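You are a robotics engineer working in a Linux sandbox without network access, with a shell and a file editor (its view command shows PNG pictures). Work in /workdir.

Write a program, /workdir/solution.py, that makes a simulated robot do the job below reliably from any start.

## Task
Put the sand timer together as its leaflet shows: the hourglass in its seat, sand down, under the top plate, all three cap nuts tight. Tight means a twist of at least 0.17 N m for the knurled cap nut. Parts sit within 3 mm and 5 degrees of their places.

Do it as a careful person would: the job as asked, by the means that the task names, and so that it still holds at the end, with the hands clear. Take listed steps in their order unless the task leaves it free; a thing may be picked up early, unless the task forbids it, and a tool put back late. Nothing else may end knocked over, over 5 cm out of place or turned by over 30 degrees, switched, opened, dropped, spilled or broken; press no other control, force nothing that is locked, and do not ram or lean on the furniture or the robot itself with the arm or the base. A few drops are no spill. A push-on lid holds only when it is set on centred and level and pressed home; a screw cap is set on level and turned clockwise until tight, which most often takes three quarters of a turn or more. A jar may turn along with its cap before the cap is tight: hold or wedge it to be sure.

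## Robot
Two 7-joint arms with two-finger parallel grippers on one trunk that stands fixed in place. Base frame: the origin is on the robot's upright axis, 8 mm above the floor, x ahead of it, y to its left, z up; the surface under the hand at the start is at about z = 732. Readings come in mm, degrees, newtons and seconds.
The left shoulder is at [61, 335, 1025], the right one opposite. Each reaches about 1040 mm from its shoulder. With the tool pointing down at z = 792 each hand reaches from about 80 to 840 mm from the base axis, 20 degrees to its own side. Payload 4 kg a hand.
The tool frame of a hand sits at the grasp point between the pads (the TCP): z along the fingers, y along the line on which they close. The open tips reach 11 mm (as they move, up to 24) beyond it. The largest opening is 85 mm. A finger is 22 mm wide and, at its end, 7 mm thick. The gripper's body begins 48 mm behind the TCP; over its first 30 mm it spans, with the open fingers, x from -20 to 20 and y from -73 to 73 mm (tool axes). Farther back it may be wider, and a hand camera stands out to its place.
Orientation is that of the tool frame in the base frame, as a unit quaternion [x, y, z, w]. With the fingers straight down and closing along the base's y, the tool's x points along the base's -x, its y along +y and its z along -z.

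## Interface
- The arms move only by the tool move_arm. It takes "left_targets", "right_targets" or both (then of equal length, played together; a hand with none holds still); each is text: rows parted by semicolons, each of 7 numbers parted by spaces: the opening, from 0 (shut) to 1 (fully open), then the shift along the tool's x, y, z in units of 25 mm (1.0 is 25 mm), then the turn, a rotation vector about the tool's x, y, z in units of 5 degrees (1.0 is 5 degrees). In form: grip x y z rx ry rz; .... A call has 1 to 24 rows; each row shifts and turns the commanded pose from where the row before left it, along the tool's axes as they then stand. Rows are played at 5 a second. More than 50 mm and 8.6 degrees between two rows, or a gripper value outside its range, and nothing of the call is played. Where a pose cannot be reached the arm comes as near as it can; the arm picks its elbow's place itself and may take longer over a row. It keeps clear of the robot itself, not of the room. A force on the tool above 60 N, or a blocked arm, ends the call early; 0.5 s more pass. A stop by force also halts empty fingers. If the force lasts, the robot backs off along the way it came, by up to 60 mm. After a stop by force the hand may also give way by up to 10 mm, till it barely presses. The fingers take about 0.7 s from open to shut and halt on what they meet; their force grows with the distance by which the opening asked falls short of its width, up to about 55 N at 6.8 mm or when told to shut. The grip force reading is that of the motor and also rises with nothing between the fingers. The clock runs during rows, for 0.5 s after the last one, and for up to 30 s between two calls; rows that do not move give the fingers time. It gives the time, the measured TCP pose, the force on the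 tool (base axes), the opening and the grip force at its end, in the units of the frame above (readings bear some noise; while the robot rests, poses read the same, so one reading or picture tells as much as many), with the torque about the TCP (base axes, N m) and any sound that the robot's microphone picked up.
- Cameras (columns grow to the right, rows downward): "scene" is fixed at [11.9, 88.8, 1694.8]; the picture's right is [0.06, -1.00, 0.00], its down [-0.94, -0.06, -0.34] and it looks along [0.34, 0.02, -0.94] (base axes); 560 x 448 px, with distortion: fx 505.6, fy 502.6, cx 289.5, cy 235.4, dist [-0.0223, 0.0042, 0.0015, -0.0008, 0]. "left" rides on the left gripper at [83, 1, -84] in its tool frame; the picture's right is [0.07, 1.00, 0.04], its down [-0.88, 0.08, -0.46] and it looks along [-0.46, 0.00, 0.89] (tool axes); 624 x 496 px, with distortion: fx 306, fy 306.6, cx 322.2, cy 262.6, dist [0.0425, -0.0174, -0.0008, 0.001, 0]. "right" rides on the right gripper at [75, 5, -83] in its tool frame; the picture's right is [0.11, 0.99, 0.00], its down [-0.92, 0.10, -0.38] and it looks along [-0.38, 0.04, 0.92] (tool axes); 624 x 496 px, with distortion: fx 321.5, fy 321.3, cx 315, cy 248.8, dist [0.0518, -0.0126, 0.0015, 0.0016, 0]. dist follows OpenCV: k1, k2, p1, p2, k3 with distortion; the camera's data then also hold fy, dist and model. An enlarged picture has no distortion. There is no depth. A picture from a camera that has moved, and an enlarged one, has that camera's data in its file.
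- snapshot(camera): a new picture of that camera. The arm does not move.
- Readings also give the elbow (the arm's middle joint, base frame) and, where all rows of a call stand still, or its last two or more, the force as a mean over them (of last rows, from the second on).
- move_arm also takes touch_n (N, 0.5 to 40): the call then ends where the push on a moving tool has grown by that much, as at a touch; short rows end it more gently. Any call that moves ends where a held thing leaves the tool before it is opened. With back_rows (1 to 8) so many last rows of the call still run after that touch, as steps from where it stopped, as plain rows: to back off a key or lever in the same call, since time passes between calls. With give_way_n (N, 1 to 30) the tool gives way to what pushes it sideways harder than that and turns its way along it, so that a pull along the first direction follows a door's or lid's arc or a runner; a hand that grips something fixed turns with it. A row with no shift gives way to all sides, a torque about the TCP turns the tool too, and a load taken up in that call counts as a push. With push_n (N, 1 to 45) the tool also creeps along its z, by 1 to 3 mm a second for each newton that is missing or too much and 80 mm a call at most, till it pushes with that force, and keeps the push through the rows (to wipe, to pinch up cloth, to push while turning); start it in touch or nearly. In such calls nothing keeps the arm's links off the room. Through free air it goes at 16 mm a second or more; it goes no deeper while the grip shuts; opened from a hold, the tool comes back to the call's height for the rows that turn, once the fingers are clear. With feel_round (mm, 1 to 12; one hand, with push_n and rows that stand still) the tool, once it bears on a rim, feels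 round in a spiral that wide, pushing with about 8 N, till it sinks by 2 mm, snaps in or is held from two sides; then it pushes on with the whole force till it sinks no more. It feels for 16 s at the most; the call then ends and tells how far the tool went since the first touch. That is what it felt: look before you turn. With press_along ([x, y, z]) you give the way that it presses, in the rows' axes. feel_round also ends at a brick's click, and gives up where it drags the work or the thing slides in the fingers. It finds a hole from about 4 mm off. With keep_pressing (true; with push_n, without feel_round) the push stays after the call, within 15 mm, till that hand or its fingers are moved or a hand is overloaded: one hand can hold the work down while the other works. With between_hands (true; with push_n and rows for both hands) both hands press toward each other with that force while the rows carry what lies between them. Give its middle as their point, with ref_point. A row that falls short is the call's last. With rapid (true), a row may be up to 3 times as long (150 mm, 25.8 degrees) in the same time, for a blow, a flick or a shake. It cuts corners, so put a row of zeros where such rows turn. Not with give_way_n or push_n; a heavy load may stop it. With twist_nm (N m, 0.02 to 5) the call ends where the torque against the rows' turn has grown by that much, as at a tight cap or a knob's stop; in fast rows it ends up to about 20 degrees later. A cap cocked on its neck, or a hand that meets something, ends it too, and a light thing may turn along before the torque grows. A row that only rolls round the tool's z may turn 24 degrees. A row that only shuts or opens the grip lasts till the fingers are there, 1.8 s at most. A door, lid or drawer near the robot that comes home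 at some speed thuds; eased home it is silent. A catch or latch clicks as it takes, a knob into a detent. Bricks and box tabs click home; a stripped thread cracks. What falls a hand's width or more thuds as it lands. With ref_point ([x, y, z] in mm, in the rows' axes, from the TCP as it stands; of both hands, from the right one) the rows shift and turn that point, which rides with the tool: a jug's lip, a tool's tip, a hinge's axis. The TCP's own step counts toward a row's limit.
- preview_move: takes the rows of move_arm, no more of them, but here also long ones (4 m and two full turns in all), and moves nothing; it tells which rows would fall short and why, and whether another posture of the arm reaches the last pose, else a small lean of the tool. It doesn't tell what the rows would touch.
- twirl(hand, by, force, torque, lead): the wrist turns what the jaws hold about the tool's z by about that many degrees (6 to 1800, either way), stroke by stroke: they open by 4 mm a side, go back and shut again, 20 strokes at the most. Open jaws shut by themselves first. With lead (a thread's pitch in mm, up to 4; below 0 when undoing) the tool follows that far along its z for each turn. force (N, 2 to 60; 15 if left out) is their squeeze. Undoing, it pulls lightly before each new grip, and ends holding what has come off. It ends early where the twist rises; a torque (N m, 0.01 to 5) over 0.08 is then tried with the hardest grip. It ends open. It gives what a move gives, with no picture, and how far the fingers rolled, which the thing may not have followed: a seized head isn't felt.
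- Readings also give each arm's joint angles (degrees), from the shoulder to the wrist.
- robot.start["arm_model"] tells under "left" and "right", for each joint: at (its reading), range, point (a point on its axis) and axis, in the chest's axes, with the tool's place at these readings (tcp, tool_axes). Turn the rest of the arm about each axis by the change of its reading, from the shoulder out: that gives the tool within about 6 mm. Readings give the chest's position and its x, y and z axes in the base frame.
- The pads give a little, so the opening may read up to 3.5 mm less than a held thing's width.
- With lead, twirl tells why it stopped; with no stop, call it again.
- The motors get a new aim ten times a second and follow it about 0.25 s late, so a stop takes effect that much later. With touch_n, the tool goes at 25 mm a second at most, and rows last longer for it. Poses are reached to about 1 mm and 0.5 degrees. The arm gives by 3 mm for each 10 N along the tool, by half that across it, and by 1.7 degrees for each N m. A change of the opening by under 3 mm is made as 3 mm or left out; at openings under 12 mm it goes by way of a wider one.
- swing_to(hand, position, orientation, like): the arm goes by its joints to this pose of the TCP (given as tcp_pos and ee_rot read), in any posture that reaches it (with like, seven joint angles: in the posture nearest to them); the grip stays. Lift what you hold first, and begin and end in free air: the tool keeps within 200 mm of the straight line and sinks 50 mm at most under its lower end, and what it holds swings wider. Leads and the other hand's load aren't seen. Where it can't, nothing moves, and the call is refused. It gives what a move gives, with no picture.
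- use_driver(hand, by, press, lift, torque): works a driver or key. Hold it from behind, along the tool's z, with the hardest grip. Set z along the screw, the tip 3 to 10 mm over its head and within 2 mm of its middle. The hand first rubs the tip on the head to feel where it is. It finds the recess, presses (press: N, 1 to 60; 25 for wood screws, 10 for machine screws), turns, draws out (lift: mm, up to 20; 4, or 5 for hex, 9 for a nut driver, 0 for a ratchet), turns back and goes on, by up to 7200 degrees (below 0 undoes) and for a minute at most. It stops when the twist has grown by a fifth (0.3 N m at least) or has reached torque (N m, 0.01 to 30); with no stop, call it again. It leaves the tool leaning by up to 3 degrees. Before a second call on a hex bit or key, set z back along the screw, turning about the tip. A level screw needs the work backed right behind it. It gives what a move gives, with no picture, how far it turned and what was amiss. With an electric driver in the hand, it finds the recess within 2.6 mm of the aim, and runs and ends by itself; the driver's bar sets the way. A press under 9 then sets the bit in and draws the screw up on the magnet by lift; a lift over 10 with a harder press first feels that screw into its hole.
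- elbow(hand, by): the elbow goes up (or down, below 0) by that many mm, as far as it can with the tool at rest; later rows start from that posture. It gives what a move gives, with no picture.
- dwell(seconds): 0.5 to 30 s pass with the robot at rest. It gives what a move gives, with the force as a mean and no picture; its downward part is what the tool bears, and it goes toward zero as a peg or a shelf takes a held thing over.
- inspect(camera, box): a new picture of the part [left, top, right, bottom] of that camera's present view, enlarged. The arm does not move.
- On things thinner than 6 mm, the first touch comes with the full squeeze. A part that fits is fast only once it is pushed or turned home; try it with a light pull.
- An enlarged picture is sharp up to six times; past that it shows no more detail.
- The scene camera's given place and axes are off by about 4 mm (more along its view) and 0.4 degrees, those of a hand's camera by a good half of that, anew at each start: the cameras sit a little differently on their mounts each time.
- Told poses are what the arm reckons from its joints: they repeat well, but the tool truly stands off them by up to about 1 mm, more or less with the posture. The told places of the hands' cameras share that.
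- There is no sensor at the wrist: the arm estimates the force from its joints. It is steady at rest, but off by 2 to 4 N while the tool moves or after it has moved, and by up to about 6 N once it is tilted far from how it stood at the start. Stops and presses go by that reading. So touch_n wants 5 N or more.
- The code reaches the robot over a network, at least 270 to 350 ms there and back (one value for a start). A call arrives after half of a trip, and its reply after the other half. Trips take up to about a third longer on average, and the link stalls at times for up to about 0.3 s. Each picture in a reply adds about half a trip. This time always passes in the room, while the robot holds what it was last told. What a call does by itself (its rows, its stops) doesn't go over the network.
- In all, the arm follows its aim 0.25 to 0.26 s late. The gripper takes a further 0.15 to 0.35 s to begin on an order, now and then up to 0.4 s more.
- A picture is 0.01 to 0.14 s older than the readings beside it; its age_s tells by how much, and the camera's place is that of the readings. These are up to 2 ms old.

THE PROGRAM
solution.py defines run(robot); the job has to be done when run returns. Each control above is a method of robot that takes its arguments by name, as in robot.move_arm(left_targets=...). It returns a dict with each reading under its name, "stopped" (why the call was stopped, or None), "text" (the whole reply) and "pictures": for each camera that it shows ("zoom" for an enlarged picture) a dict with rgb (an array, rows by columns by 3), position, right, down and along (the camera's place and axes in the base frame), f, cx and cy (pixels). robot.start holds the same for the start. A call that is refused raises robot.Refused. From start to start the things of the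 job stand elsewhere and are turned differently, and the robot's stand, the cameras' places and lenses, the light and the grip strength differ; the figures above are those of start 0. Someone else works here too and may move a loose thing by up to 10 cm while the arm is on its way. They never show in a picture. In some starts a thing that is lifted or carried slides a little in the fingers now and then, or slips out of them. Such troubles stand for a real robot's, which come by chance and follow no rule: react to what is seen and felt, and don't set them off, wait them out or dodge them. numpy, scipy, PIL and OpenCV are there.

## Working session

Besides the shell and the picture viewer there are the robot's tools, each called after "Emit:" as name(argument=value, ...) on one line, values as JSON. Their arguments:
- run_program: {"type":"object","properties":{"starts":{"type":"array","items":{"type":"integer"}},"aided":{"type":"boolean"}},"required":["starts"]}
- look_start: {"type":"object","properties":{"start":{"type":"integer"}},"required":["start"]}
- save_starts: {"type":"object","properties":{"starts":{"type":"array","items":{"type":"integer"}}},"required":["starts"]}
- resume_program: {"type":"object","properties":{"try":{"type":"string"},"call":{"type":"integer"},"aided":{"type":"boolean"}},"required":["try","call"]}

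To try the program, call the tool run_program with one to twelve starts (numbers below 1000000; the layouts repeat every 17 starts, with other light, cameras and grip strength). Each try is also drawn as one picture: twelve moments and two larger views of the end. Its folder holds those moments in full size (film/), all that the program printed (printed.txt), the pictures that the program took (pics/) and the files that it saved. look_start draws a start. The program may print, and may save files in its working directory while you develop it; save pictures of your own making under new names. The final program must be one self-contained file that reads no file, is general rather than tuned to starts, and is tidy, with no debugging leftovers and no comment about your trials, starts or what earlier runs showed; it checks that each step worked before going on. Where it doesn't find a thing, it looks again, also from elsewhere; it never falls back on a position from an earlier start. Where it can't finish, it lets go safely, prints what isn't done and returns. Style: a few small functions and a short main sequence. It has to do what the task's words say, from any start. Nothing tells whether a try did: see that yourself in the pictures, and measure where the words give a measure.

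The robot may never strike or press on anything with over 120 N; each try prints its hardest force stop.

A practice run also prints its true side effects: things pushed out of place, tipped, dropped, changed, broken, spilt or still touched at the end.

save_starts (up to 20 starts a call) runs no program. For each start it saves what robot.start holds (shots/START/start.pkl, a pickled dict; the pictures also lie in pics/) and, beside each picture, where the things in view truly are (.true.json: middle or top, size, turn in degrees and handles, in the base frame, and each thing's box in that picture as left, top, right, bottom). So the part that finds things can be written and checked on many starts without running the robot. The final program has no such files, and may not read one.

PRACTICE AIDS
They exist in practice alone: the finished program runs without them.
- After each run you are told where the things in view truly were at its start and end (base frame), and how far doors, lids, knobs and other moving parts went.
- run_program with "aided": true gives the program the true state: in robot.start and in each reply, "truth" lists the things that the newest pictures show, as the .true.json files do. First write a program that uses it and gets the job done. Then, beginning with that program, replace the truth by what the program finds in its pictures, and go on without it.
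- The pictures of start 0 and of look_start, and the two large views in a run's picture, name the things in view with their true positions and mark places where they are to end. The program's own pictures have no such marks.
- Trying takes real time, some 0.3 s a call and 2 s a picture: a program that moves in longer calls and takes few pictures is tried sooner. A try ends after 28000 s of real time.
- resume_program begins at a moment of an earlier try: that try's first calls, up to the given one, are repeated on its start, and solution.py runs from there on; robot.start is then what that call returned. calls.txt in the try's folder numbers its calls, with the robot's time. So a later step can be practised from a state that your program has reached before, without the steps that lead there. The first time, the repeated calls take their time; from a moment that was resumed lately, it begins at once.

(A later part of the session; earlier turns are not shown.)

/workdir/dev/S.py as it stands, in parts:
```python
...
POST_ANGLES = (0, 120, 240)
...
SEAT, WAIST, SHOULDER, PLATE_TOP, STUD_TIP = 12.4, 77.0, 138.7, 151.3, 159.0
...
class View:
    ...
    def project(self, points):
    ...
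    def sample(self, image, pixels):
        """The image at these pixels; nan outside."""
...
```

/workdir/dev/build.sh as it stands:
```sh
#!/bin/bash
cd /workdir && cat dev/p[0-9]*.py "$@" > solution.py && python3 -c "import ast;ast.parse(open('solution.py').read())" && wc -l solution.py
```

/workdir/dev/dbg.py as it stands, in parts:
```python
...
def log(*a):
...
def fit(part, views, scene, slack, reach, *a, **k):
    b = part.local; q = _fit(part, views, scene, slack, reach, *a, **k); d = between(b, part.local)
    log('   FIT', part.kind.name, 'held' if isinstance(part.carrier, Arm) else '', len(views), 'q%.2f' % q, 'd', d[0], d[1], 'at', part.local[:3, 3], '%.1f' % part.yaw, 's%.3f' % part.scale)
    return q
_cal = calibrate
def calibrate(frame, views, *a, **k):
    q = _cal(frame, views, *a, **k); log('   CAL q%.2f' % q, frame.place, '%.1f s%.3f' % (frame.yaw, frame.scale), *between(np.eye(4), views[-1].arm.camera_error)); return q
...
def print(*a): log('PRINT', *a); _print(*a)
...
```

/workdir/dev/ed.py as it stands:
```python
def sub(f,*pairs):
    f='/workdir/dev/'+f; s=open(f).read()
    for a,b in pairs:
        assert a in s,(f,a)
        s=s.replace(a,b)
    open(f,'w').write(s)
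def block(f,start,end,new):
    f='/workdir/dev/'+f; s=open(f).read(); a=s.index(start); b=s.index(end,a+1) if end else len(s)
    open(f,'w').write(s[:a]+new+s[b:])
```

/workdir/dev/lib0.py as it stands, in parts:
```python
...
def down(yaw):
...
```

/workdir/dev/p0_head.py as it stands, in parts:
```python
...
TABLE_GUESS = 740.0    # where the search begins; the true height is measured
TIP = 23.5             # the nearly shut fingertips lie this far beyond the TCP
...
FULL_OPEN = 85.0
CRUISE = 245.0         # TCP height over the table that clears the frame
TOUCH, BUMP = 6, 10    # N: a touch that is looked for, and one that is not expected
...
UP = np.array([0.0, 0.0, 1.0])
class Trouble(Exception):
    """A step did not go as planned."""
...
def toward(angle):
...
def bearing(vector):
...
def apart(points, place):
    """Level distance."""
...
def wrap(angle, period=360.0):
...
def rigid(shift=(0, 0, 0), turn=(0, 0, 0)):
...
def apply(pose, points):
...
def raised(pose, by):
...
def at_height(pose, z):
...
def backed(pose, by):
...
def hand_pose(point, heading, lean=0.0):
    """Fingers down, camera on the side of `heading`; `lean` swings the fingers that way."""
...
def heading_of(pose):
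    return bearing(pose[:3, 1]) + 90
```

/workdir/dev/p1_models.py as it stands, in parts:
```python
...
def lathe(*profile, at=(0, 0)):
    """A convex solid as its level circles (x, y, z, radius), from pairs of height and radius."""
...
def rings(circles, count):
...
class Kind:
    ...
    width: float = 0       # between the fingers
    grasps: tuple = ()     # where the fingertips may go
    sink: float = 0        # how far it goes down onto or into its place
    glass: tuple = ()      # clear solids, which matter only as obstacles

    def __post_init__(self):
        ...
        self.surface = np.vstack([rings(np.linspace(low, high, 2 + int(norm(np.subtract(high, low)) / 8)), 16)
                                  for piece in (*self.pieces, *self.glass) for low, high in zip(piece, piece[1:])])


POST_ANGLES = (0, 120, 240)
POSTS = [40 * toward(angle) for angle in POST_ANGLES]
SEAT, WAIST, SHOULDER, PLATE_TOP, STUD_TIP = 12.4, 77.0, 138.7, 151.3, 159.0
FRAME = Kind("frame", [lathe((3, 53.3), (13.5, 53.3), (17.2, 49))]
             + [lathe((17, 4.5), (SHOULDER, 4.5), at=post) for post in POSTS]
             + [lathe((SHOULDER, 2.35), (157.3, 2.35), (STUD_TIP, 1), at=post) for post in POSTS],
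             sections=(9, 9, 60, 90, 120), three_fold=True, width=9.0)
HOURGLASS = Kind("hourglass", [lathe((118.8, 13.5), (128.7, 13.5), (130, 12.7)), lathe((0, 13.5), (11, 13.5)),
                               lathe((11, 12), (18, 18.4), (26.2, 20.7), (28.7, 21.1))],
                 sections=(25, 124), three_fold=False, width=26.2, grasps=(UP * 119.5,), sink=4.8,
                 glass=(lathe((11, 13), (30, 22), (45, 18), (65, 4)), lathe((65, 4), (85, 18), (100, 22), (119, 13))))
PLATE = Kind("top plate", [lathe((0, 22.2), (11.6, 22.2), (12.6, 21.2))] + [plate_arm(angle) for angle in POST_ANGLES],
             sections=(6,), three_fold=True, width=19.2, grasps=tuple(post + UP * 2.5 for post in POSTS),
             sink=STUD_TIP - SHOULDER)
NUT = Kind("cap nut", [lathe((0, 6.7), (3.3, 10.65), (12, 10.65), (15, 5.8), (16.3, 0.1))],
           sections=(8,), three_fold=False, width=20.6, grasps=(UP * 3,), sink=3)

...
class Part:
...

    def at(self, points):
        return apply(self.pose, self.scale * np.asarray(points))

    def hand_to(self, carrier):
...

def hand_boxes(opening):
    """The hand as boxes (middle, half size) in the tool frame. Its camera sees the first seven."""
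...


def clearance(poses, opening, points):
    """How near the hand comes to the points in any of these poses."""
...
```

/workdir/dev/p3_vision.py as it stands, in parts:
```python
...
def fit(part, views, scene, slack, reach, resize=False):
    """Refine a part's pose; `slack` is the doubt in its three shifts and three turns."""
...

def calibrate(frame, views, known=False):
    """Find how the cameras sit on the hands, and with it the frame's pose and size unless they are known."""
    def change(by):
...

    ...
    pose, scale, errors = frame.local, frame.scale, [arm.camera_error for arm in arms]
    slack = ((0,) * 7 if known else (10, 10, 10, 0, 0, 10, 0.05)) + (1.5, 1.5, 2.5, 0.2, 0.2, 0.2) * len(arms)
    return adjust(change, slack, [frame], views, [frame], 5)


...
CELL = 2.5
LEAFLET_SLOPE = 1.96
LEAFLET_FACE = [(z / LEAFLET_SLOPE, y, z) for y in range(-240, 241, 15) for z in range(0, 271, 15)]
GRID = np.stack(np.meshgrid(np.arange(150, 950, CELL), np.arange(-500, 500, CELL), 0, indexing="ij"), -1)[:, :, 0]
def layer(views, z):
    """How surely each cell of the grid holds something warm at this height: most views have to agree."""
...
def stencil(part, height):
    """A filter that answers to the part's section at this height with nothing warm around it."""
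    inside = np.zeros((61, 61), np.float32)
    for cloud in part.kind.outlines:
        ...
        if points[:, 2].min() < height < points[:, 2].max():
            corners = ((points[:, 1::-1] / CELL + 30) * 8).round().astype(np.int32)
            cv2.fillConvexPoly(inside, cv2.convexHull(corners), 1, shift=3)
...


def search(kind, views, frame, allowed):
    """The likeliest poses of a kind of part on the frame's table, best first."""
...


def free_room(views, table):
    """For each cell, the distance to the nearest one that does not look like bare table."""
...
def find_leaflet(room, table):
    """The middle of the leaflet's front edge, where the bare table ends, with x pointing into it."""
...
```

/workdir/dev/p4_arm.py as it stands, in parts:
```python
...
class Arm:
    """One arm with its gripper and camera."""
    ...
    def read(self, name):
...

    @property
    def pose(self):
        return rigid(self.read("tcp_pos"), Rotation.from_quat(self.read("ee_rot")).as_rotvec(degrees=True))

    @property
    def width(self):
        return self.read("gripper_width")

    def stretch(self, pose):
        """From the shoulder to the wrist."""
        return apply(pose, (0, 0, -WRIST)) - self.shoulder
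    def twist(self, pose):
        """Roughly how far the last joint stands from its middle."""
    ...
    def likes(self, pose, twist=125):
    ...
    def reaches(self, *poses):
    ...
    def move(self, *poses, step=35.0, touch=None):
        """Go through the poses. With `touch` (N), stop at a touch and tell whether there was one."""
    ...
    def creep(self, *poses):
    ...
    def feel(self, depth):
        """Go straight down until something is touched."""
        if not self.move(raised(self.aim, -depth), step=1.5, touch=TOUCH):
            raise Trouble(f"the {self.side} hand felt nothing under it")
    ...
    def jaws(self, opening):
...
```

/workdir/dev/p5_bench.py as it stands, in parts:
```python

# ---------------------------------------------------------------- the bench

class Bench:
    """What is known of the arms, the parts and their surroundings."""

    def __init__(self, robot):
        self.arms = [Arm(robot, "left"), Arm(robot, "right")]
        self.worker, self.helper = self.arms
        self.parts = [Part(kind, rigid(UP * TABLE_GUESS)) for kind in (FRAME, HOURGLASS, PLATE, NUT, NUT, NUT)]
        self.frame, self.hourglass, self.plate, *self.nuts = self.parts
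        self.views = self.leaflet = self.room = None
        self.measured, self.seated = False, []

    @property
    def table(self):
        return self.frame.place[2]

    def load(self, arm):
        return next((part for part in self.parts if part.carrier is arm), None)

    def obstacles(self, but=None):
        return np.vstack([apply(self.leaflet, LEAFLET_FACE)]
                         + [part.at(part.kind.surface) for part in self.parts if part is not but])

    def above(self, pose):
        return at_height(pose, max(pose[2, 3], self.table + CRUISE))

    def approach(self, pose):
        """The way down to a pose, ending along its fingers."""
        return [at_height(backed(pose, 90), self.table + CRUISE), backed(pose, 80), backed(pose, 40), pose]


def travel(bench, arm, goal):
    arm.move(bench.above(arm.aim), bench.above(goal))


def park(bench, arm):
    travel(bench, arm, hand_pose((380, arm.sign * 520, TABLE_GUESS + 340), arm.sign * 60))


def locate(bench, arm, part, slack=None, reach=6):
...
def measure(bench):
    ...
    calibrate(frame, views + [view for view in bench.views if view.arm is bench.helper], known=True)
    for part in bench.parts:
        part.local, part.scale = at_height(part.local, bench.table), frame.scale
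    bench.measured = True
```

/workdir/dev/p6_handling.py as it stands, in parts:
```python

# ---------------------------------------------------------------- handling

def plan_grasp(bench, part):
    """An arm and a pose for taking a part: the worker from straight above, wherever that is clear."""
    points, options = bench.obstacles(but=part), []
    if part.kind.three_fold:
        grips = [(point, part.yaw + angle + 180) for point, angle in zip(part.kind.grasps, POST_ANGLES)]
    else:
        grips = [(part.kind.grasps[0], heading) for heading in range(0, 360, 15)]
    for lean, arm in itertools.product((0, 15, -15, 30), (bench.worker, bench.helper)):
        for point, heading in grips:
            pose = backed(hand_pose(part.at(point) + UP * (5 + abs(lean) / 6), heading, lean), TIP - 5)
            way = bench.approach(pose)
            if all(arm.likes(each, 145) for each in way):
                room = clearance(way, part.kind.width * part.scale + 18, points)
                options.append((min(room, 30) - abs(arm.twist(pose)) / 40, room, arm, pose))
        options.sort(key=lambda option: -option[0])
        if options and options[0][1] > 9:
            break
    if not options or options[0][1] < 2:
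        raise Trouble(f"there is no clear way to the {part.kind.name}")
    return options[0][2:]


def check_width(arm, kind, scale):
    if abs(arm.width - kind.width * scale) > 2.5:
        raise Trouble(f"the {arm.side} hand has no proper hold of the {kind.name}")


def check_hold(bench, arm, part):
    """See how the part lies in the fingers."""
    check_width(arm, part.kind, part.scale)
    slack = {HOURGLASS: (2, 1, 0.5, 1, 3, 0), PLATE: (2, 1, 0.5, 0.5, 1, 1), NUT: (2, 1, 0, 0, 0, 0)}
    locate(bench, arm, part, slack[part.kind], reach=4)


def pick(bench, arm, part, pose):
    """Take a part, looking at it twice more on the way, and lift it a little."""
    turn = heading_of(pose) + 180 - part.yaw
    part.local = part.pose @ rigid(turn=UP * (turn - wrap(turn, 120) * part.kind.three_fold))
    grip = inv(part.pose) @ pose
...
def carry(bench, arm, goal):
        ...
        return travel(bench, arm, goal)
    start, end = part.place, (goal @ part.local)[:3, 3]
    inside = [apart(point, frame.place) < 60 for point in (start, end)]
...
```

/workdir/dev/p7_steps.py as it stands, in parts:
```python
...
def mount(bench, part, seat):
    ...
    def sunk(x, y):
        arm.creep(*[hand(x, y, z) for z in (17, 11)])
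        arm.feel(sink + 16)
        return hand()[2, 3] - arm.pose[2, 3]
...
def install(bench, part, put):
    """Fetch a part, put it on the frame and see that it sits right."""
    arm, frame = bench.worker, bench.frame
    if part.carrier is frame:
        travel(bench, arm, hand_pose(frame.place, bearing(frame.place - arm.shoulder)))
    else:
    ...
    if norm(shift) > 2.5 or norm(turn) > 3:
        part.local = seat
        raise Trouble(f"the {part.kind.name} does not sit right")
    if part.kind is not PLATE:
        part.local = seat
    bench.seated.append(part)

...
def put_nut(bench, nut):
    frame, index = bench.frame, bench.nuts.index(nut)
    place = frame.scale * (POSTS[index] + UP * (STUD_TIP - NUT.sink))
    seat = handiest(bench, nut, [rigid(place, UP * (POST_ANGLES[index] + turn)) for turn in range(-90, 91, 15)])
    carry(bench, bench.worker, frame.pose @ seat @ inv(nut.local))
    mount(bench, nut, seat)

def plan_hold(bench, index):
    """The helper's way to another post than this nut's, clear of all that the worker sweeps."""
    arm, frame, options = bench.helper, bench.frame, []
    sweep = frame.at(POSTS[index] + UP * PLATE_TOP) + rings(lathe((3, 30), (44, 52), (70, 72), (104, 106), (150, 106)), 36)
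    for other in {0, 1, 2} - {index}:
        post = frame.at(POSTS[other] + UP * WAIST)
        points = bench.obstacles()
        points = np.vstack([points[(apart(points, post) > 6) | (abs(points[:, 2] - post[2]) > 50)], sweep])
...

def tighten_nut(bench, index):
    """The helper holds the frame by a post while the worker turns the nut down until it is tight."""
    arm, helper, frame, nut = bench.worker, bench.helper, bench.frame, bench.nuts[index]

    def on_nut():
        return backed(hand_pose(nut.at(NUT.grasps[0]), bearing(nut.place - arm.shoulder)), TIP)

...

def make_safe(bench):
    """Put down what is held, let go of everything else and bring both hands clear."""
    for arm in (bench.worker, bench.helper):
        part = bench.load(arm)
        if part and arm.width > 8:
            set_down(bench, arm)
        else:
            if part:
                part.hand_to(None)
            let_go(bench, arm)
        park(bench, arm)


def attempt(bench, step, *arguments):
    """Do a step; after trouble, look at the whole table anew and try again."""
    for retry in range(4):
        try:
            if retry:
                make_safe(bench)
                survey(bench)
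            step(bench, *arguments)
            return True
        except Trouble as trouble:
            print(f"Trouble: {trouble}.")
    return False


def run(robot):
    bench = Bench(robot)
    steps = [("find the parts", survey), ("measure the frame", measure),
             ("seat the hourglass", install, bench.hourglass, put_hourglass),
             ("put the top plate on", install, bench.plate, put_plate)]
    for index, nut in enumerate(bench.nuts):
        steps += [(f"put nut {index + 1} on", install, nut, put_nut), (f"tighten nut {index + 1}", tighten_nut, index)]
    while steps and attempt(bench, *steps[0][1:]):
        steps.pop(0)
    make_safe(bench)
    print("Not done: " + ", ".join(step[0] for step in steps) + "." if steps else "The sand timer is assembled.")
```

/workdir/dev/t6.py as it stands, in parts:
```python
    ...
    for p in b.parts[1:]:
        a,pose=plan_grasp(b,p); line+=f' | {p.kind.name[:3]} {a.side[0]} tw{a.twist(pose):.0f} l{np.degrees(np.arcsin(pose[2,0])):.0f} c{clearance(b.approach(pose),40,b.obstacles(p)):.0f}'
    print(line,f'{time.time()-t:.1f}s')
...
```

```bash
cd /workdir/dev && python3 - <<'E'
from ed import *
sub('p0_head.py',('''    return bearing(pose[:3, 1]) + 90
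''','''    return bearing(pose[:3, 1]) + 90


def lean_of(pose):
    return np.degrees(np.arctan2(pose[2, 0], -pose[2, 2]))
'''))
sub('p1_models.py',
('''    grasps: tuple = ()     # where the fingertips may go
''','''    grasps: tuple = ()     # how far down the fingers may come
'''),
('''    glass: tuple = ()''','''    bore: float = 0        # radius of the hole in its underside
    glass: tuple = ()'''),
('''zip(piece, piece[1:])])
''','''zip(piece, piece[1:])])
        self.height = self.surface[:, 2].max()
'''),
("sink=STUD_TIP - SHOULDER)","sink=STUD_TIP - SHOULDER, bore=14.5)"),
("grasps=(UP * 3,), sink=3)","grasps=(UP * 3,), sink=3, bore=3)"),
('''    def at(self, points):''','''    @property
    def upright(self):
        """1 if it stands, 0 if it lies on its side and -1 if it is upside down."""
        return round(self.pose[2, 2])

    @property
    def middle(self):
        return self.at(UP * self.kind.height / 2)

    def at(self, points):'''),
('''def hand_boxes''','''def resting(kind, scale, place, turned):
    """A part, turned as this pose is, that rests on a place."""
    part = Part(kind, turned, scale)
    foot = (*part.middle[:2], part.place[2] if part.upright == 1 else part.at(kind.surface)[:, 2].min())
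    return Part(kind, rigid(np.subtract(place, foot)) @ turned, scale)


def standing(kind):
    return [rigid(turn=UP * yaw) for yaw in range(0, 120, 6 if kind.three_fold else 120)]


def lying(step):
    return [rigid(turn=UP * yaw) @ rigid(turn=(0, -90, 0)) for yaw in range(0, 360, step)]


def hand_boxes'''))
sub('p3_vision.py',
("range(-240, 241, 15)","range(-225, 226, 15)"),
('''def calibrate(''','''def level_slack(part, shift):
    """The slack of a part that can only slide and turn on a level face."""
    up = abs(part.pose[2, :3]).round()
    return (*shift * (1 - up), *10 * up)


def bore_contrast(part, view):
    """How sharply the upper face of a part shows the rim of the hole that belongs underneath."""
    circles = lathe(*[(0, part.kind.bore + out) for out in np.arange(-1.5, 1.6, 0.2)])
    points = part.middle + part.scale * (UP * part.kind.height / 2 + rings(circles, 36))
    shade = view.sample(np.log(cv2.blur(view.rgb.sum(-1), (3, 3)) + 20), view.project(points)).reshape(-1, 36)
    return np.median(abs(shade[3:] - shade[:-3]).max(0))


def calibrate('''))
block('p3_vision.py','def search','def free_room','''def search(kind, turns, views, frame, allowed):
    """The likeliest poses of a kind of part, turned in one of these ways, on the frame's table; best first."""
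    table, scale = frame.place[2], frame.scale
    guesses = [resting(kind, scale, UP * table, turned) for turned in turns]
    heights = guesses[0].at(np.outer(kind.sections, UP))[:, 2]
    layers = [layer(views, z) for z in heights]
    scores = allowed * np.mean([[cv2.filter2D(cells, -1, stencil(guess, z)) for guess in guesses]
                                for cells, z in zip(layers, heights)], 0)
    for _ in range(10):
        which, *cell = np.unravel_index(scores.argmax(), scores.shape)
        place = GRID[tuple(cell)]
        yield Part(kind, rigid(place) @ guesses[which].pose, scale)
        scores[:, apart(GRID, place) < 16] = 0


def find(kind, views, frame, allowed):
    """All parts of a kind that the views show on the table, standing or lying."""
    for turns in (standing(kind), lying(8)):
        for trial in search(kind, turns, views, frame, allowed):
            if fit(trial, views, [frame, trial], level_slack(trial, 5), 5) > 0.85:
                return trial
    return None


''')
sub('p3_vision.py',("np.zeros((61, 61), np.float32)","np.zeros((65, 65), np.float32)"),("/ CELL + 30) * 8","/ CELL + 32) * 8"),
('"""All parts of a kind that the views show on the table, standing or lying."""','"""A part of this kind that stands or lies on the allowed cells of the table, if the views show one."""'))
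sub('p4_arm.py',("step=1.5, touch=TOUCH","step=max(1.5, depth / 23), touch=TOUCH"))
open('p4_arm.py','w').write(open('p4_arm.py').read().rstrip()+'\n\n\n') if 0 else None
s=open('p4_arm.py').read().rstrip()+'\n\n\n'; open('p4_arm.py','w').write(s)
open('p5_bench.py','w').write('''# ---------------------------------------------------------------- the bench

STATIONS = (((360, 320, 90), (340, 120, 75), (560, 120, 75), (580, 320, 90)),
            ((470, 440, 90), (300, 200, 40), (450, 10, 20), (610, 220, 20)))


class Bench:
    """What is known of the arms, the parts and their surroundings."""

    def __init__(self, robot):
        self.robot, self.arms = robot, [Arm(robot, "left"), Arm(robot, "right")]
        self.worker, self.helper = self.arms
        self.parts = [Part(kind, rigid(UP * TABLE_GUESS)) for kind in (FRAME, HOURGLASS, PLATE, NUT, NUT, NUT)]
        self.frame, self.hourglass, self.plate, *self.nuts = self.parts
        self.views = self.leaflet = self.room = None
        self.measured, self.finished = False, []

    @property
    def table(self):
        return self.frame.place[2]

    def load(self, arm):
        return next((part for part in self.parts if part.carrier is arm), None)

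    def obstacles(self, but=None):
        return np.vstack([apply(self.leaflet, LEAFLET_FACE)]
                         + [part.at(part.kind.surface) for part in self.parts if part is not but])

    def above(self, pose):
        return at_height(pose, max(pose[2, 3], self.table + CRUISE))

    def approach(self, pose):
        """The way down to a pose, ending along its fingers."""
        return [at_height(backed(pose, 90), self.table + CRUISE), backed(pose, 80), backed(pose, 40), pose]


def travel(bench, arm, goal):
    arm.move(bench.above(arm.aim), bench.above(goal))


def park(bench, arm):
    place = hand_pose((380, arm.sign * 520, TABLE_GUESS + 340), arm.sign * 60)
    if not np.allclose(arm.aim, place):
        travel(bench, arm, place)


def make_way(bench, arm):
    park(bench, next(other for other in bench.arms if other is not arm))


def locate(bench, arm, part, slack=None, reach=6):
    """Take a close look at a part and correct its pose."""
    before, view = part.local, arm.close_up(part.at(part.kind.surface))
    if fit(part, [view], bench.parts, slack or level_slack(part, 4), reach) < 0.6:
        part.local = before
        raise Trouble(f"the {part.kind.name} is not where it was expected")
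    return view


def free_spot(bench, arm, pose, near):
    """Bring a hand's pose from over the origin to roomy, bare table that the worker can reach."""
    places, obstacles = GRID[::6, ::6].reshape(-1, 3) + UP * bench.table, bench.obstacles(but=bench.load(arm))
    room = np.minimum(bench.room[::6, ::6].ravel(), apart(places, bench.frame.place) - 90)
    score = np.minimum(room, 80) - apart(places, near) / 20
    usable = (room > 30) & (abs(apart(places, bench.worker.shoulder) - 465) < 135)
    for place in places[usable][np.argsort(-score[usable])]:
        way = bench.approach(rigid(place, UP * arm.outward(place)) @ pose)
        if all(map(arm.likes, way)) and clearance(way, 45, obstacles) > 10 and arm.reaches(bench.above(arm.aim), *way):
            return way[-1]
    raise Trouble("there is no free spot on the table")


def find_frame(bench):
    frame, views, known = bench.frame, bench.views, bench.measured
    for trial in search(FRAME, standing(FRAME), views, frame, True):
        riders = [Part(part.kind, part.local, part.scale, trial) for part in bench.finished if part.kind is not NUT]
        if fit(trial, views, [trial, *riders], (10, 10, 0 if known else 10, 0, 0, 10), 10, resize=not known) > 0.6:
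            frame.local = rigid(trial.place, UP * (frame.yaw + wrap(trial.yaw - frame.yaw, 120)))
            frame.scale = trial.scale
            return
    raise Trouble("the frame was not found")


def find_parts(bench):
    """Find the frame, the leaflet and the loose parts in the survey's views."""
    views, frame = bench.views, bench.frame
    find_frame(bench)
    if not bench.measured:
        calibrate(frame, views)
    bench.room = free_room(views, bench.table)
    bench.leaflet = find_leaflet(bench.room, bench.table)
    under = apply(inv(bench.leaflet), GRID)
    allowed = (apart(GRID, frame.place) > 55 * frame.scale) & ((under[..., 0] < 0) | (abs(under[..., 1]) > 215))
    for part in sorted(bench.parts[1:], key=lambda part: part.carrier is frame):
        if part in bench.finished:
            continue
        found = find(part.kind, views, frame, allowed)
        if found:
            part.local, part.scale, part.carrier = found.local, found.scale, None
            allowed &= apart(GRID, part.middle) > apart(part.at(part.kind.surface), part.middle).max() + 5
        elif part.carrier is not frame:
            raise Trouble(f"a {part.kind.name} was not found")


def survey(bench):
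    """Look over the table with both hands; where something is missing, from more places."""
    bench.views = []
    for stations in STATIONS:
        for arm in bench.arms:
            make_way(bench, arm)
            arm.opening = FULL_OPEN
            for x, y, heading in stations:
                travel(bench, arm, hand_pose((x, arm.sign * y, TABLE_GUESS + 335), arm.sign * heading))
                bench.views.append(arm.snapshot())
        try:
            return find_parts(bench)
        except Trouble:
            if stations is STATIONS[-1]:
                raise


def touch_height(bench, arm, pose):
    """How high the shut fingertips stand when they touch what lies at about this pose."""
    arm.opening = 0
    travel(bench, arm, pose)
    arm.creep(raised(pose, 16))
    arm.feel(34)
    return arm.pose[2, 3] - TIP


def measure(bench):
    """Let the nearer hand look at the frame from all round and feel the heights of a stud and of the table."""
    frame = bench.frame
    bench.worker, bench.helper = sorted(bench.arms, key=lambda arm: apart(arm.shoulder, frame.place))
    arm, views = bench.worker, []
    outward = arm.outward(frame.place)
    make_way(bench, arm)
    for turn, height in ((115, 150), (0, 150), (-120, 150), (-120, 55), (0, 55), (115, 55)):
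        heading = outward + arm.sign * turn
        arm.move(hand_pose(frame.at(UP * STUD_TIP) + UP * height - 25 * toward(heading if height < 100 else outward), heading))
        views.append(locate(bench, arm, frame))
    calibrate(frame, views)
    stud = frame.at(POSTS[0] + UP * STUD_TIP) + 3.5 * toward(outward + 90)
    top = touch_height(bench, arm, hand_pose(stud + UP * TIP, outward))
    table = touch_height(bench, arm, free_spot(bench, arm, hand_pose(UP * TIP, 0), frame.place))
    scale = (top - table) / STUD_TIP
    if abs(scale - frame.scale) > 0.035:
        raise Trouble("touch and sight do not agree on the frame's size")
    for part in bench.parts:
        part.local, part.scale = raised(part.local, table - bench.table) if part is not frame else part.local, scale
    frame.local = at_height(frame.local, table)
    calibrate(frame, views + [view for view in bench.views if view.arm is bench.helper], sized=True)
    bench.measured = True
''')
sub('p5_bench.py',('''    for part in bench.parts:
        part.local, part.scale = raised(part.local, table - bench.table) if part is not frame else part.local, scale
    frame.local = at_height(frame.local, table)
''','''    error = table - bench.table
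    for part in bench.parts:
        part.local, part.scale = raised(part.local, error), scale
'''))
sub('p3_vision.py',("def calibrate(frame, views, known=False):","def calibrate(frame, views, sized=False):"),
("and with it the frame's pose and size unless they are known.","and with it the frame's pose, and its height and size unless `sized`."),
("slack = ((0,) * 7 if known else (10, 10, 10, 0, 0, 10, 0.05)) + (1.5, 1.5, 2.5, 0.2, 0.2, 0.2) * len(arms)","slack = (10, 10, 0 if sized else 10, 0, 0, 10, 0 if sized else 0.05) + (1.5, 1.5, 2.5, 0.2, 0.2, 0.2) * len(arms)"))
sub('p4_arm.py',('''    def stretch(self''','''    def outward(self, place):
        return bearing(place - self.shoulder)

    def stretch(self'''))
open('p6_handling.py','w').write('''

# ---------------------------------------------------------------- handling

LEANS = (0, 15, -15, 30, 45)
QUARTER_TURN = {60: -30, -30: 60}   # taken at one lean and set down at the other, a part comes to lie on its next face


def examine(bench, part):
    """Look at a loose part from straight above and see on which face it lies."""
    def lookout(arm):
        return bench.above(hand_pose(part.middle - 60 * toward(arm.outward(part.middle)), arm.outward(part.middle)))

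    arm = bench.worker if bench.worker.likes(lookout(bench.worker)) else bench.helper
    make_way(bench, arm)
    arm.opening = FULL_OPEN
    travel(bench, arm, lookout(arm))
    view, place = arm.close_up(part.at(part.kind.surface)), (*part.middle[:2], bench.table)
    others = [other for other in bench.parts if other is not part]
    trials = [resting(part.kind, part.scale, place, turned) for turned in (part.pose, np.eye(4), *lying(30))]
    scores = [fit(trial, [view], [trial, *others], level_slack(trial, 4), 6) for trial in trials]
    if max(scores) < 0.7:
        raise Trouble(f"the {part.kind.name} is not where it was expected")
    part.local = next(trial.pose for trial, score in zip(trials, scores) if score > max(scores) - 0.03)
    if part.kind.bore and part.upright == (1 if bore_contrast(part, view) > 0.1 else -1):
        part.local = resting(part.kind, part.scale, (*part.middle[:2], bench.table), part.pose @ rigid(turn=(180, 0, 0))).pose


def grasp_pose(bench, part, point, heading, lean):
    """The fingertips go as deep as they can while their corners stay above `point` and clear of the table."""
    def corner(angle):
        return 5 * np.cos(angle) + 11 * abs(np.sin(angle))

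    axis = part.pose[:3, 2]
    slant = np.arccos(np.clip(-axis @ hand_pose(point, heading, lean)[:3, 2], 0, 1))
    pads = part.at(point) + axis * corner(slant)
    pads[2] = max(pads[2], bench.table + 2.5 + corner(np.radians(lean)))
    return backed(hand_pose(pads, heading, lean), TIP - 5)


def grasps(part):
    """Ways to take a part as (rank, point, heading, lean). For a tipped part, those that turn it up come first."""
    if not part.upright:
        grips = [(part.kind.grasps[0], bearing(part.pose[:3, 2]) + turn) for turn in (0, 180)]
    elif part.kind.three_fold:
        grips = [(point, bearing(part.place - part.at(point))) for point in part.kind.grasps]
    else:
        grips = [(part.kind.grasps[0], heading) for heading in range(0, 360, 15)]
    for point, heading in grips:
        turning = () if part.upright == 1 else (-30 if toward(heading) @ part.pose[:3, 2] > 0.5 else 60,)
        yield from ((rank, point, heading, lean) for rank, lean in enumerate(turning + LEANS))


def plan_grasp(bench, part):
    """An arm and a pose for taking a part: the worker from straight above, wherever that is clear."""
    points, options = bench.obstacles(but=part), []
    for rank, *grasp in grasps(part):
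        way = bench.approach(grasp_pose(bench, part, *grasp))
        arms = [arm for arm in bench.arms if all(arm.likes(pose, 145) for pose in way)]
        room = clearance(way, part.kind.width * part.scale + 18, points) if arms else 0
        options += [((-min(room, 9), rank, arm is bench.helper, abs(arm.twist(way[-1])) / 40 - min(room, 30)), arm, way)
                    for arm in arms if room > 2]
    for _, arm, way in sorted(options, key=lambda option: option[0]):
        make_way(bench, arm)
        if arm.reaches(*way):
            return arm, way[-1]
    raise Trouble(f"there is no clear way to the {part.kind.name}")


def check_width(arm, kind, scale):
    if abs(arm.width - kind.width * scale) > 2.5:
        raise Trouble(f"the {arm.side} hand has no proper hold of the {kind.name}")


def check_hold(bench, arm, part):
    """See how the part lies in the fingers."""
    check_width(arm, part.kind, part.scale)
    slack = {HOURGLASS: (2, 1, 0.5, 1, 3, 0), PLATE: (2, 1, 0.5, 0.5, 1, 1), NUT: (2, 1, 0, 0, 0, 0)}
    locate(bench, arm, part, slack[part.kind], reach=4)


def pick(bench, arm, part, pose):
    """Take a part, looking at it once more from close by, and lift it a little."""
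    turn = (heading_of(pose) + 180 - part.yaw) * part.upright
    part.local = part.pose @ rigid(turn=UP * (turn - wrap(turn, 120) * part.kind.three_fold))
    grip = inv(part.pose) @ pose
    arm.opening = part.kind.width * part.scale + 18
    travel(bench, arm, bench.approach(pose)[0])
    arm.creep(*bench.approach(pose)[1:3])
    locate(bench, arm, part)
    arm.creep(*[backed(part.pose @ grip, gap) for gap in (20, 6, 0)])
    arm.jaws(0)
    check_width(arm, part.kind, part.scale)
    part.hand_to(arm)
    arm.move(raised(arm.aim, 8), backed(raised(arm.aim, 8), 42), step=10)
    check_width(arm, part.kind, part.scale)


def carry(bench, arm, goal):
    """Bring a held part gently over a pose. The hourglass stays low and passes between the posts."""
    part, frame = bench.load(arm), bench.frame
    if part.kind is not HOURGLASS:
        return arm.move(bench.above(arm.aim), bench.above(goal), step=15)
    start, end = (apply(pose @ part.local, UP * part.scale * HOURGLASS.height) for pose in (arm.aim, goal))
    first, last = (bearing(point - frame.place) for point in (start, end))
    if apart(start, frame.place) < 60:
        first = last - wrap(last - frame.yaw - 60, 120)
    elif apart(end, frame.place) < 60:
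        last = first - wrap(first - frame.yaw - 60, 120)
    ring = [frame.place + 85 * frame.scale * toward(first + turn) for turn in np.linspace(0, wrap(last - first), 7)]
    if min(apart(np.linspace(start, end), frame.place)) > 85 * frame.scale:
        ring = []
    height = bench.table + 180 * frame.scale
    return arm.move(at_height(arm.aim, goal[2, 3] + height - end[2]),
                    *[rigid((*(point - end)[:2], height - end[2])) @ goal for point in (start, *ring, *ring[-1:], end)], step=12)


def let_go(bench, arm):
    """Open a little and leave along the fingers."""
    arm.jaws(min(arm.width + 11, FULL_OPEN))
    depth = bench.table + CRUISE - arm.pose[2, 3]
    arm.move(backed(arm.aim, np.clip(depth, 0, 90)), step=8)


def set_down(bench, arm):
    """Put a held part on bare table in the worker's reach; a part taken for it gets its quarter turn."""
    part, lean = bench.load(arm), 5 * round(lean_of(arm.aim) / 5)
    turned = (hand_pose(UP, 0, QUARTER_TURN.get(lean, lean) if part.upright < 1 else lean) @ part.local).round()
    goal = free_spot(bench, arm, resting(part.kind, part.scale, 0, turned).pose @ inv(part.local), part.middle)
    carry(bench, arm, goal)
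    arm.creep(raised(goal, 20))
    arm.feel(38)
    part.local, part.carrier = raised(goal, 0) @ part.local, None
    let_go(bench, arm)


def fetch(bench, part):
    """Get a part upright into the worker's upright hand, first moving it nearer or turning it up if need be."""
    for _ in range(6):
        examine(bench, part)
        arm, pose = plan_grasp(bench, part)
        pick(bench, arm, part, pose)
        if arm is bench.worker and part.upright == 1 and abs(lean_of(pose)) < 1:
            return
        set_down(bench, arm)
    raise Trouble(f"the {part.kind.name} could not be taken upright")
''')
sub('p6_handling.py',("raised(goal, 0) @ part.local","goal @ part.local"))
E
python3 - <<'E'
import sys; sys.path.insert(0,'/workdir/dev')
from off import *
p=S.hand_pose((0,0,0),30,40); print(S.lean_of(p),S.heading_of(p),p)
E
```

```text
40.0 29.999999999999993 [[ 0.66  0.5   0.56  0.  ]
 [ 0.38 -0.87  0.32  0.  ]
 [ 0.64  0.   -0.77  0.  ]
 [ 0.    0.    0.    1.  ]]
```

```bash
cd /workdir/dev && python3 - <<'E'
from ed import *
sub('p7_steps.py',("arm.feel(sink + 16)","arm.feel(sink + 21)"),
("        travel(bench, arm, hand_pose(frame.place, bearing(frame.place - arm.shoulder)))","        make_way(bench, arm)\n        travel(bench, arm, hand_pose(frame.place, arm.outward(frame.place)))"),
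("        part.local = seat\n    bench.seated.append(part)\n","        part.local = seat\n    if part.kind is NUT:\n        tighten(bench, part)\n    bench.finished.append(part)\n"),
('"""Fetch a part, put it on the frame and see that it sits right."""','"""Fetch a part, put it on the frame, see that it sits right and, if it is a nut, tighten it."""'),
("bearing(nut.place - arm.shoulder)","arm.outward(nut.place)"),
("def tighten_nut(bench, index):","def tighten(bench, nut):"),
("arm, helper, frame, nut = bench.worker, bench.helper, bench.frame, bench.nuts[index]","arm, helper, frame = bench.worker, bench.helper, bench.frame"),
("plan_hold(bench, index)","plan_hold(bench, nut)"),
('''    sweep = frame.at(POSTS[index] + UP * PLATE_TOP) + rings(lathe((3, 30), (44, 52), (70, 72), (104, 106), (150, 106)), 36)
    for other in {0, 1, 2} - {index}:
        post = frame.at(POSTS[other] + UP * WAIST)
''','''    sweep = (*nut.place[:2], frame.at(UP * PLATE_TOP)[2]) + rings(lathe((3, 30), (44, 52), (70, 72), (104, 106), (150, 106)), 36)
    posts = frame.at(POSTS + UP * WAIST)
    for post in posts[apart(posts, nut.place) > 20]:
'''),
('''    frame, index = bench.frame, bench.nuts.index(nut)
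    place = frame.scale * (POSTS[index] + UP * (STUD_TIP - NUT.sink))
    seat = handiest(bench, nut, [rigid(place, UP * (POST_ANGLES[index] + turn)) for turn in range(-90, 91, 15)])
''','''    frame = bench.frame
    free = [post for post in POSTS if all(apart(frame.at(post), part.place) > 20 for part in bench.finished)]
    post = min(free, key=lambda post: apart(frame.at(post), nut.place))
    place = frame.scale * (post + UP * (STUD_TIP - NUT.sink))
    seat = handiest(bench, nut, [rigid(place, UP * (bearing(post) + turn)) for turn in range(-90, 91, 15)])
'''))
block('p7_steps.py','def make_safe',None,'''def make_safe(bench):
    """Put down what is held and let go of everything else."""
    for arm in (bench.worker, bench.helper):
        part = bench.load(arm)
        if part and arm.width > 8:
            set_down(bench, arm)
        else:
            if part:
                part.hand_to(None)
            let_go(bench, arm)


def withdraw(bench):
    make_safe(bench)
    for arm in (bench.helper, bench.worker):
        park(bench, arm)


def attempt(bench, step, *arguments):
    """Do a step; after trouble, look at the whole table anew and try again."""
    for retry in range(8):
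        try:
            if retry and step is not withdraw:
                withdraw(bench)
                survey(bench)
            step(bench, *arguments)
            return True
        except (Trouble, bench.robot.Refused) as trouble:
            print(f"Trouble: {trouble}.")
    return False


def run(robot):
    bench = Bench(robot)
    steps = [("find the parts", survey), ("measure the frame", measure),
             ("seat the hourglass", install, bench.hourglass, put_hourglass),
             ("put the top plate on", install, bench.plate, put_plate)]
    steps += [(f"fit and tighten nut {number}", install, nut, put_nut) for number, nut in enumerate(bench.nuts, 1)]
    while steps and attempt(bench, *steps[0][1:]):
        steps.pop(0)
    attempt(bench, withdraw)
    print("Not done: " + ", ".join(step[0] for step in steps) + "." if steps else "The sand timer is assembled.")
''')
sub('dbg.py',("""    log('   FIT', part.kind.name""","""    if traceback.extract_stack()[-2].name == '<listcomp>' or traceback.extract_stack()[-2].name == 'examine': EX.append('%.2f' % q); return q
    if len(views) > 1 and q < 0.6: return q
    log('   FIT', part.kind.name"""),
("_cal = calibrate\n","""EX = []
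_examine, _bore = examine, bore_contrast
def bore_contrast(*a):
    c = _bore(*a); EX.append('bore %.3f' % c); return c
def examine(bench, part):
    EX.clear()
    try: _examine(bench, part)
    finally: log('   EXAM', part.kind.name, 'up', part.upright, part.middle, 'axis', part.pose[:3, 2], *EX)
_cal = calibrate
"""))
E
cat > flip.py <<'E'

# ==== experiment: tip each part over by the turning routine, then let the program find it and stand it up
def tip(bench, part):
    examine(bench, part)
    keep = grasps.__code__
    true = part.upright
    arm = bench.worker
    if part.upright == 1:
        heads = [(p, bearing(part.place - part.at(p))) for p in part.kind.grasps] if part.kind.three_fold else [(part.kind.grasps[0], arm.outward(part.place))]
    else:
        heads = [(part.kind.grasps[0], bearing(part.pose[:3, 2]) + t) for t in (0, 180)]
    point, heading = min(heads, key=lambda h: abs(wrap(h[1] - arm.outward(part.place))))
    first = -30 if part.kind is HOURGLASS else 60
    pick(bench, arm, part, grasp_pose(bench, part, point, heading, first))
    turned = (hand_pose(UP, 0, QUARTER_TURN[first]) @ part.local).round()
    goal = free_spot(bench, arm, resting(part.kind, part.scale, 0, turned).pose @ inv(part.local), part.middle)
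    carry(bench, arm, goal); arm.creep(raised(goal, 20)); arm.feel(38)
    part.local, part.carrier = goal @ part.local, None
    let_go(bench, arm); log('TIPPED', part.kind.name, part.middle, part.pose[:3, 2])
def _run(robot):
    bench = Bench(robot); survey(bench); measure(bench)
    which = int(round(sum(robot.start['left_joint angles']) * 10))
    for part, count in ((bench.nuts[0], 2), (bench.plate, 2), (bench.hourglass, 1)):
        try:
            fetch(bench, part); set_down(bench, bench.worker)
            for _ in range(count):
                tip(bench, part)
                keep = part.local
                try:
                    survey(bench)
                except Trouble as e: print('SURVEY', e)
                if part.kind is NUT: part = min(bench.nuts, key=lambda n: apart(n.place, keep[:3, 3]))
                log('SURVEYED', part.kind.name, part.middle, part.pose[:3, 2])
                if apart(part.place, keep[:3, 3]) > 25: part.local = keep
            fetch(bench, part); set_down(bench, bench.worker); survey(bench)
        except Trouble as e:
            print('TROUBLE', e); attempt(bench, withdraw); attempt(bench, survey)
E
./build.sh dev/dbg.py dev/flip.py; sed -i 's/a,pose=plan_grasp(b,p)/S.make_way=lambda *a:0; Arm.reaches=lambda *a:True; a,pose=plan_grasp(b,p)/' t6.py; python3 t6.py | cut -c1-200
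```

```text
1151 solution.py
_start0 left [1.49 1.94 6.51] 3.2s | hou l tw7 l0 c91 | top l tw-115 l15 c146 | cap l tw13 l0 c30 | cap l tw39 l0 c21 | cap l tw29 l0 c34 6.2s
start18 right [ 0.83 -1.08  3.2 ] 2.9s | hou r tw6 l0 c62 | top r tw-18 l0 c29 | cap r tw-6 l0 c52 | cap l tw-6 l0 c37 | cap r tw15 l0 c37 5.7s
start19 right [ 0.32 -0.14  0.14] 2.9s | hou r tw0 l0 c98 | top r tw21 l0 c70 | cap r tw-4 l0 c37 | cap r tw4 l0 c42 | cap r tw-1 l0 c41 6.0s
start21 right [ 0.32 -0.65 -1.03] 2.8s | hou r tw6 l0 c59 | top r tw-37 l0 c79 | cap r tw13 l0 c32 | cap r tw-19 l0 c36 | cap r tw-14 l0 c31 5.8s
start22 right [ 0.07 -0.24  0.56] 2.7s | hou r tw3 l0 c42 | top r tw-40 l0 c57 | cap r tw-62 l0 c48 | cap l tw-83 l0 c29 | cap r tw135 l0 c9 5.3s
start24 right [ 1.98 -0.37  0.85] 2.7s | hou r tw-5 l0 c95 | top r tw-60 l0 c45 | cap r tw-14 l0 c25 | cap r tw37 l-15 c11 | cap r tw1 l0 c40 5.5s
start25 right [ 0.48 -0.7   0.2 ] 2.8s | hou r tw7 l0 c113 | top r tw-32 l0 c102 | cap r tw71 l15 c13 | cap r tw-10 l0 c33 | cap r tw-13 l0 c33 6.2s
start26 right [-1.19  0.86 -2.15] 2.8s | hou r tw6 l0 c65 | top r tw-62 l0 c84 | cap r tw19 l0 c32 | cap r tw2 l0 c67 | cap r tw5 l0 c58 5.8s
start28 left [-0.52  1.17  2.28] 2.8s | hou l tw5 l0 c41 | top l tw-90 l0 c22 | cap l tw-1 l0 c49 | cap l tw-82 l0 c25 | cap r tw3 l0 c42 5.7s
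start30 right [-0.58 -0.91  2.49] 2.8s | hou l tw-1 l0 c127 | top r tw7 l0 c62 | cap r tw-15 l0 c30 | cap r tw56 l0 c15 | cap l tw113 l0 c18 5.6s
start31 right [ 0.12  0.7  -0.67] 2.9s | hou r tw-1 l0 c52 | top r tw-4 l0 c16 | cap r tw5 l0 c67 | cap l tw2 l0 c48 | cap r tw6 l0 c36 5.9s
start32 right [-0.07 -1.42  2.53] 2.8s | hou r tw-3 l0 c83 | top r tw-4 l15 c22 | cap r tw-1 l0 c36 | cap r tw4 l0 c36 | cap l tw2 l0 c75 5.4s
start33 right [-1.11 -1.73  4.  ] 2.8s | hou r tw4 l0 c53 | top r tw-48 l0 c87 | cap r tw-2 l0 c30 | cap r tw7 l0 c35 | cap r tw143 l0 c31 5.7s
```

Emit:
run_program(starts=[3,1], aided=true)

```text
start 3: the program ran to its end; ended at 522 s after 225 calls; force stops 0; side effects: none; picture: runs/018_start3/film.png
truly, at the start (base frame, mm): sand timer frame middle [474.0, -15.0, 819.0], turned 21.0 degrees; hourglass middle [448.0, -194.0, 805.0], turned 98.0 degrees; three-armed top plate middle [491.0, 138.0, 746.0], turned 75.0 degrees; knurled cap nut middle [330.0, 22.0, 748.0], turned 158.0 degrees; knurled cap nut middle [362.0, -51.0, 748.0], turned -88.0 degrees; knurled cap nut middle [345.0, -150.0, 748.0], turned -140.0 degrees; business card box middle [493.0, 408.0, 748.0], turned 17.0 degrees; leaflet middle [734.0, -47.0, 872.0], turned -92.0 degrees; yellow video plug middle [435.0, -321.0, 746.0], turned -79.0 degrees; demo reel box middle [335.0, 404.0, 747.0], turned 26.0 degrees; yellow video plug middle [486.0, -390.0, 746.0], turned -67.0 degrees; red mailer right inner wall middle [506.0, 527.0, 741.0], turned to 0.0 degrees (shut 90.0, open 0.0); yellow video lead middle [349.0, -394.0, 744.0]; white sound plug middle [474.0, -451.0, 745.0], turned -102.0 degrees; red mailer right wall top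 middle [493.0, 559.0, 741.0], turned to 0.0 degrees (shut 90.0, open 0.0); red mailer right front ear middle [393.0, 565.0, 741.0], turned to -0.0 degrees (shut 90.0, open 0.0)
truly, at the end (base frame, mm): sand timer frame middle [474.0, -15.0, 819.0], turned 21.0 degrees; hourglass middle [555.0, -169.0, 805.0], turned 101.0 degrees; three-armed top plate middle [355.0, 138.0, 746.0], turned 27.0 degrees; knurled cap nut middle [330.0, 22.0, 748.0], turned 158.0 degrees; knurled cap nut middle [362.0, -51.0, 748.0], turned -88.0 degrees; knurled cap nut middle [375.0, -215.0, 748.0], turned 135.0 degrees; yellow video plug middle [486.0, -390.0, 746.0], turned -67.0 degrees; yellow video plug middle [435.0, -321.0, 746.0], turned -79.0 degrees; demo reel box middle [335.0, 404.0, 747.0], turned 26.0 degrees; red mailer right wall top middle [493.0, 559.0, 741.0], turned to 0.0 degrees (shut 90.0, open 0.0); red mailer right outer wall middle [479.0, 591.0, 741.0], turned to -0.0 degrees (shut 90.0, open 0.0); red mailer right inner wall middle [506.0, 527.0, 741.0], turned to 0.0 degrees (shut 90.0, open 0.0); white sound plug middle [474.0, -451.0, 745.0], turned -102.0 degrees; business card box middle [493.0, 408.0, 748.0], turned 17.0 degrees; leaflet middle [734.0, -47.0, 872.0], turned -92.0 degrees; yellow video lead middle [349.0, -394.0, 744.0]
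truly, parts that move: red mailer right inner wall turns from 90 (shut) to 0 (open) degrees: 0 at the start, 0 to 0 on the way, 0 at the end; red mailer right wall top turns from 90 (shut) to 0 (open) degrees: 0 at the start, 0 to 0 on the way, 0 at the end; red mailer right front ear turns from 90 (shut) to 0 (open) degrees: -0 at the start, -0 to -0 on the way, -0 at the end; red mailer right outer wall turns from 90 (shut) to 0 (open) degrees: -0 at the start, -0 to -0 on the way, -0 at the end; red mailer right back ear turns from 90 (shut) to 0 (open) degrees: 0 at the start, 0 to 0 on the way, 0 at the end; red mailer front wall turns from 90 (shut) to 0 (open) degrees: 0 at the start, 0 to 0 on the way, 0 at the end; red mailer left front ear turns from 90 (shut) to 0 (open) degrees: -0 at the start, -0 to -0 on the way, -0 at the end
TROUBLE the right arm did not arrive: out of reach
TROUBLE the right arm did not arrive: out of reach
TROUBLE the right arm did not arrive: out of reach

start 1: the program ran to its end; ended at 443 s after 197 calls; force stops 0; side effects: none; picture: runs/018_start1/film.png
truly, at the start (base frame, mm): sand timer frame middle [485.0, -51.0, 808.0], turned -90.0 degrees; hourglass middle [628.0, -76.0, 794.0], turned 174.0 degrees; three-armed top plate middle [393.0, 46.0, 737.0], turned 122.0 degrees; knurled cap nut middle [618.0, 87.0, 739.0], turned 113.0 degrees; knurled cap nut middle [356.0, -38.0, 739.0], turned -122.0 degrees; knurled cap nut middle [397.0, -203.0, 739.0], turned 157.0 degrees; business card box middle [485.0, 342.0, 739.0], turned 37.0 degrees; demo reel box middle [338.0, 330.0, 740.0], turned 43.0 degrees; yellow video plug middle [614.0, -435.0, 737.0], turned -73.0 degrees; yellow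 video lead middle [491.0, -482.0, 734.0]; red mailer right inner wall middle [451.0, 448.0, 733.0], turned to 0.0 degrees (shut 90.0, open 0.0); yellow video plug middle [596.0, -471.0, 737.0], turned -73.0 degrees; white sound plug middle [585.0, -507.0, 737.0], turned -50.0 degrees; red mailer right wall top middle [441.0, 481.0, 733.0], turned to 0.0 degrees (shut 90.0, open 0.0); leaflet middle [821.0, -30.0, 864.0], turned -78.0 degrees; red mailer right outer wall middle [430.0, 515.0, 733.0], turned to -0.0 degrees (shut 90.0, open 0.0)
truly, at the end (base frame, mm): sand timer frame middle [485.0, -51.0, 808.0], turned -90.0 degrees; hourglass middle [601.0, -187.0, 794.0], turned 158.0 degrees; three-armed top plate middle [399.0, -205.0, 737.0], turned 111.0 degrees; knurled cap nut middle [618.0, 87.0, 739.0], turned 113.0 degrees; knurled cap nut middle [356.0, -38.0, 739.0], turned -122.0 degrees; knurled cap nut middle [356.0, 179.0, 742.0], turned -116.0 degrees; red mailer right front ear middle [342.0, 496.0, 733.0], turned to -0.0 degrees (shut 90.0, open 0.0); red mailer right outer wall middle [430.0, 515.0, 733.0], turned to -0.0 degrees (shut 90.0, open 0.0); red mailer right wall top middle [441.0, 481.0, 733.0], turned to 0.0 degrees (shut 90.0, open 0.0); yellow video plug middle [614.0, -435.0, 737.0], turned -73.0 degrees; red mailer right inner wall middle [451.0, 448.0, 733.0], turned to 0.0 degrees (shut 90.0, open 0.0); yellow video plug middle [596.0, -471.0, 737.0], turned -73.0 degrees; red mailer middle [390.0, 641.0, 733.0], turned -72.0 degrees; red mailer front wall middle [303.0, 614.0, 733.0], turned to 0.0 degrees (shut 90.0, open 0.0); red mailer right back ear middle [513.0, 551.0, 733.0], turned to 0.0 degrees (shut 90.0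, open 0.0); white sound plug middle [585.0, -507.0, 737.0], turned -50.0 degrees
truly, parts that move: red mailer right inner wall turns from 90 (shut) to 0 (open) degrees: 0 at the start, 0 to 0 on the way, 0 at the end; red mailer right wall top turns from 90 (shut) to 0 (open) degrees: 0 at the start, 0 to 0 on the way, 0 at the end; red mailer right outer wall turns from 90 (shut) to 0 (open) degrees: -0 at the start, -0 to -0 on the way, -0 at the end; red mailer right front ear turns from 90 (shut) to 0 (open) degrees: -0 at the start, -0 to -0 on the way, -0 at the end; red mailer right back ear turns from 90 (shut) to 0 (open) degrees: 0 at the start, 0 to 0 on the way, 0 at the end; red mailer front wall turns from 90 (shut) to 0 (open) degrees: 0 at the start, 0 to 0 on the way, 0 at the end; red mailer back wall turns from 90 (shut) to 0 (open) degrees: -0 at the start, -0 to -0 on the way, -0 at the end
TROUBLE the left arm did not arrive: out of reach
TROUBLE the right arm did not arrive: out of reach
TROUBLE the right arm did not arrive: out of reach
```

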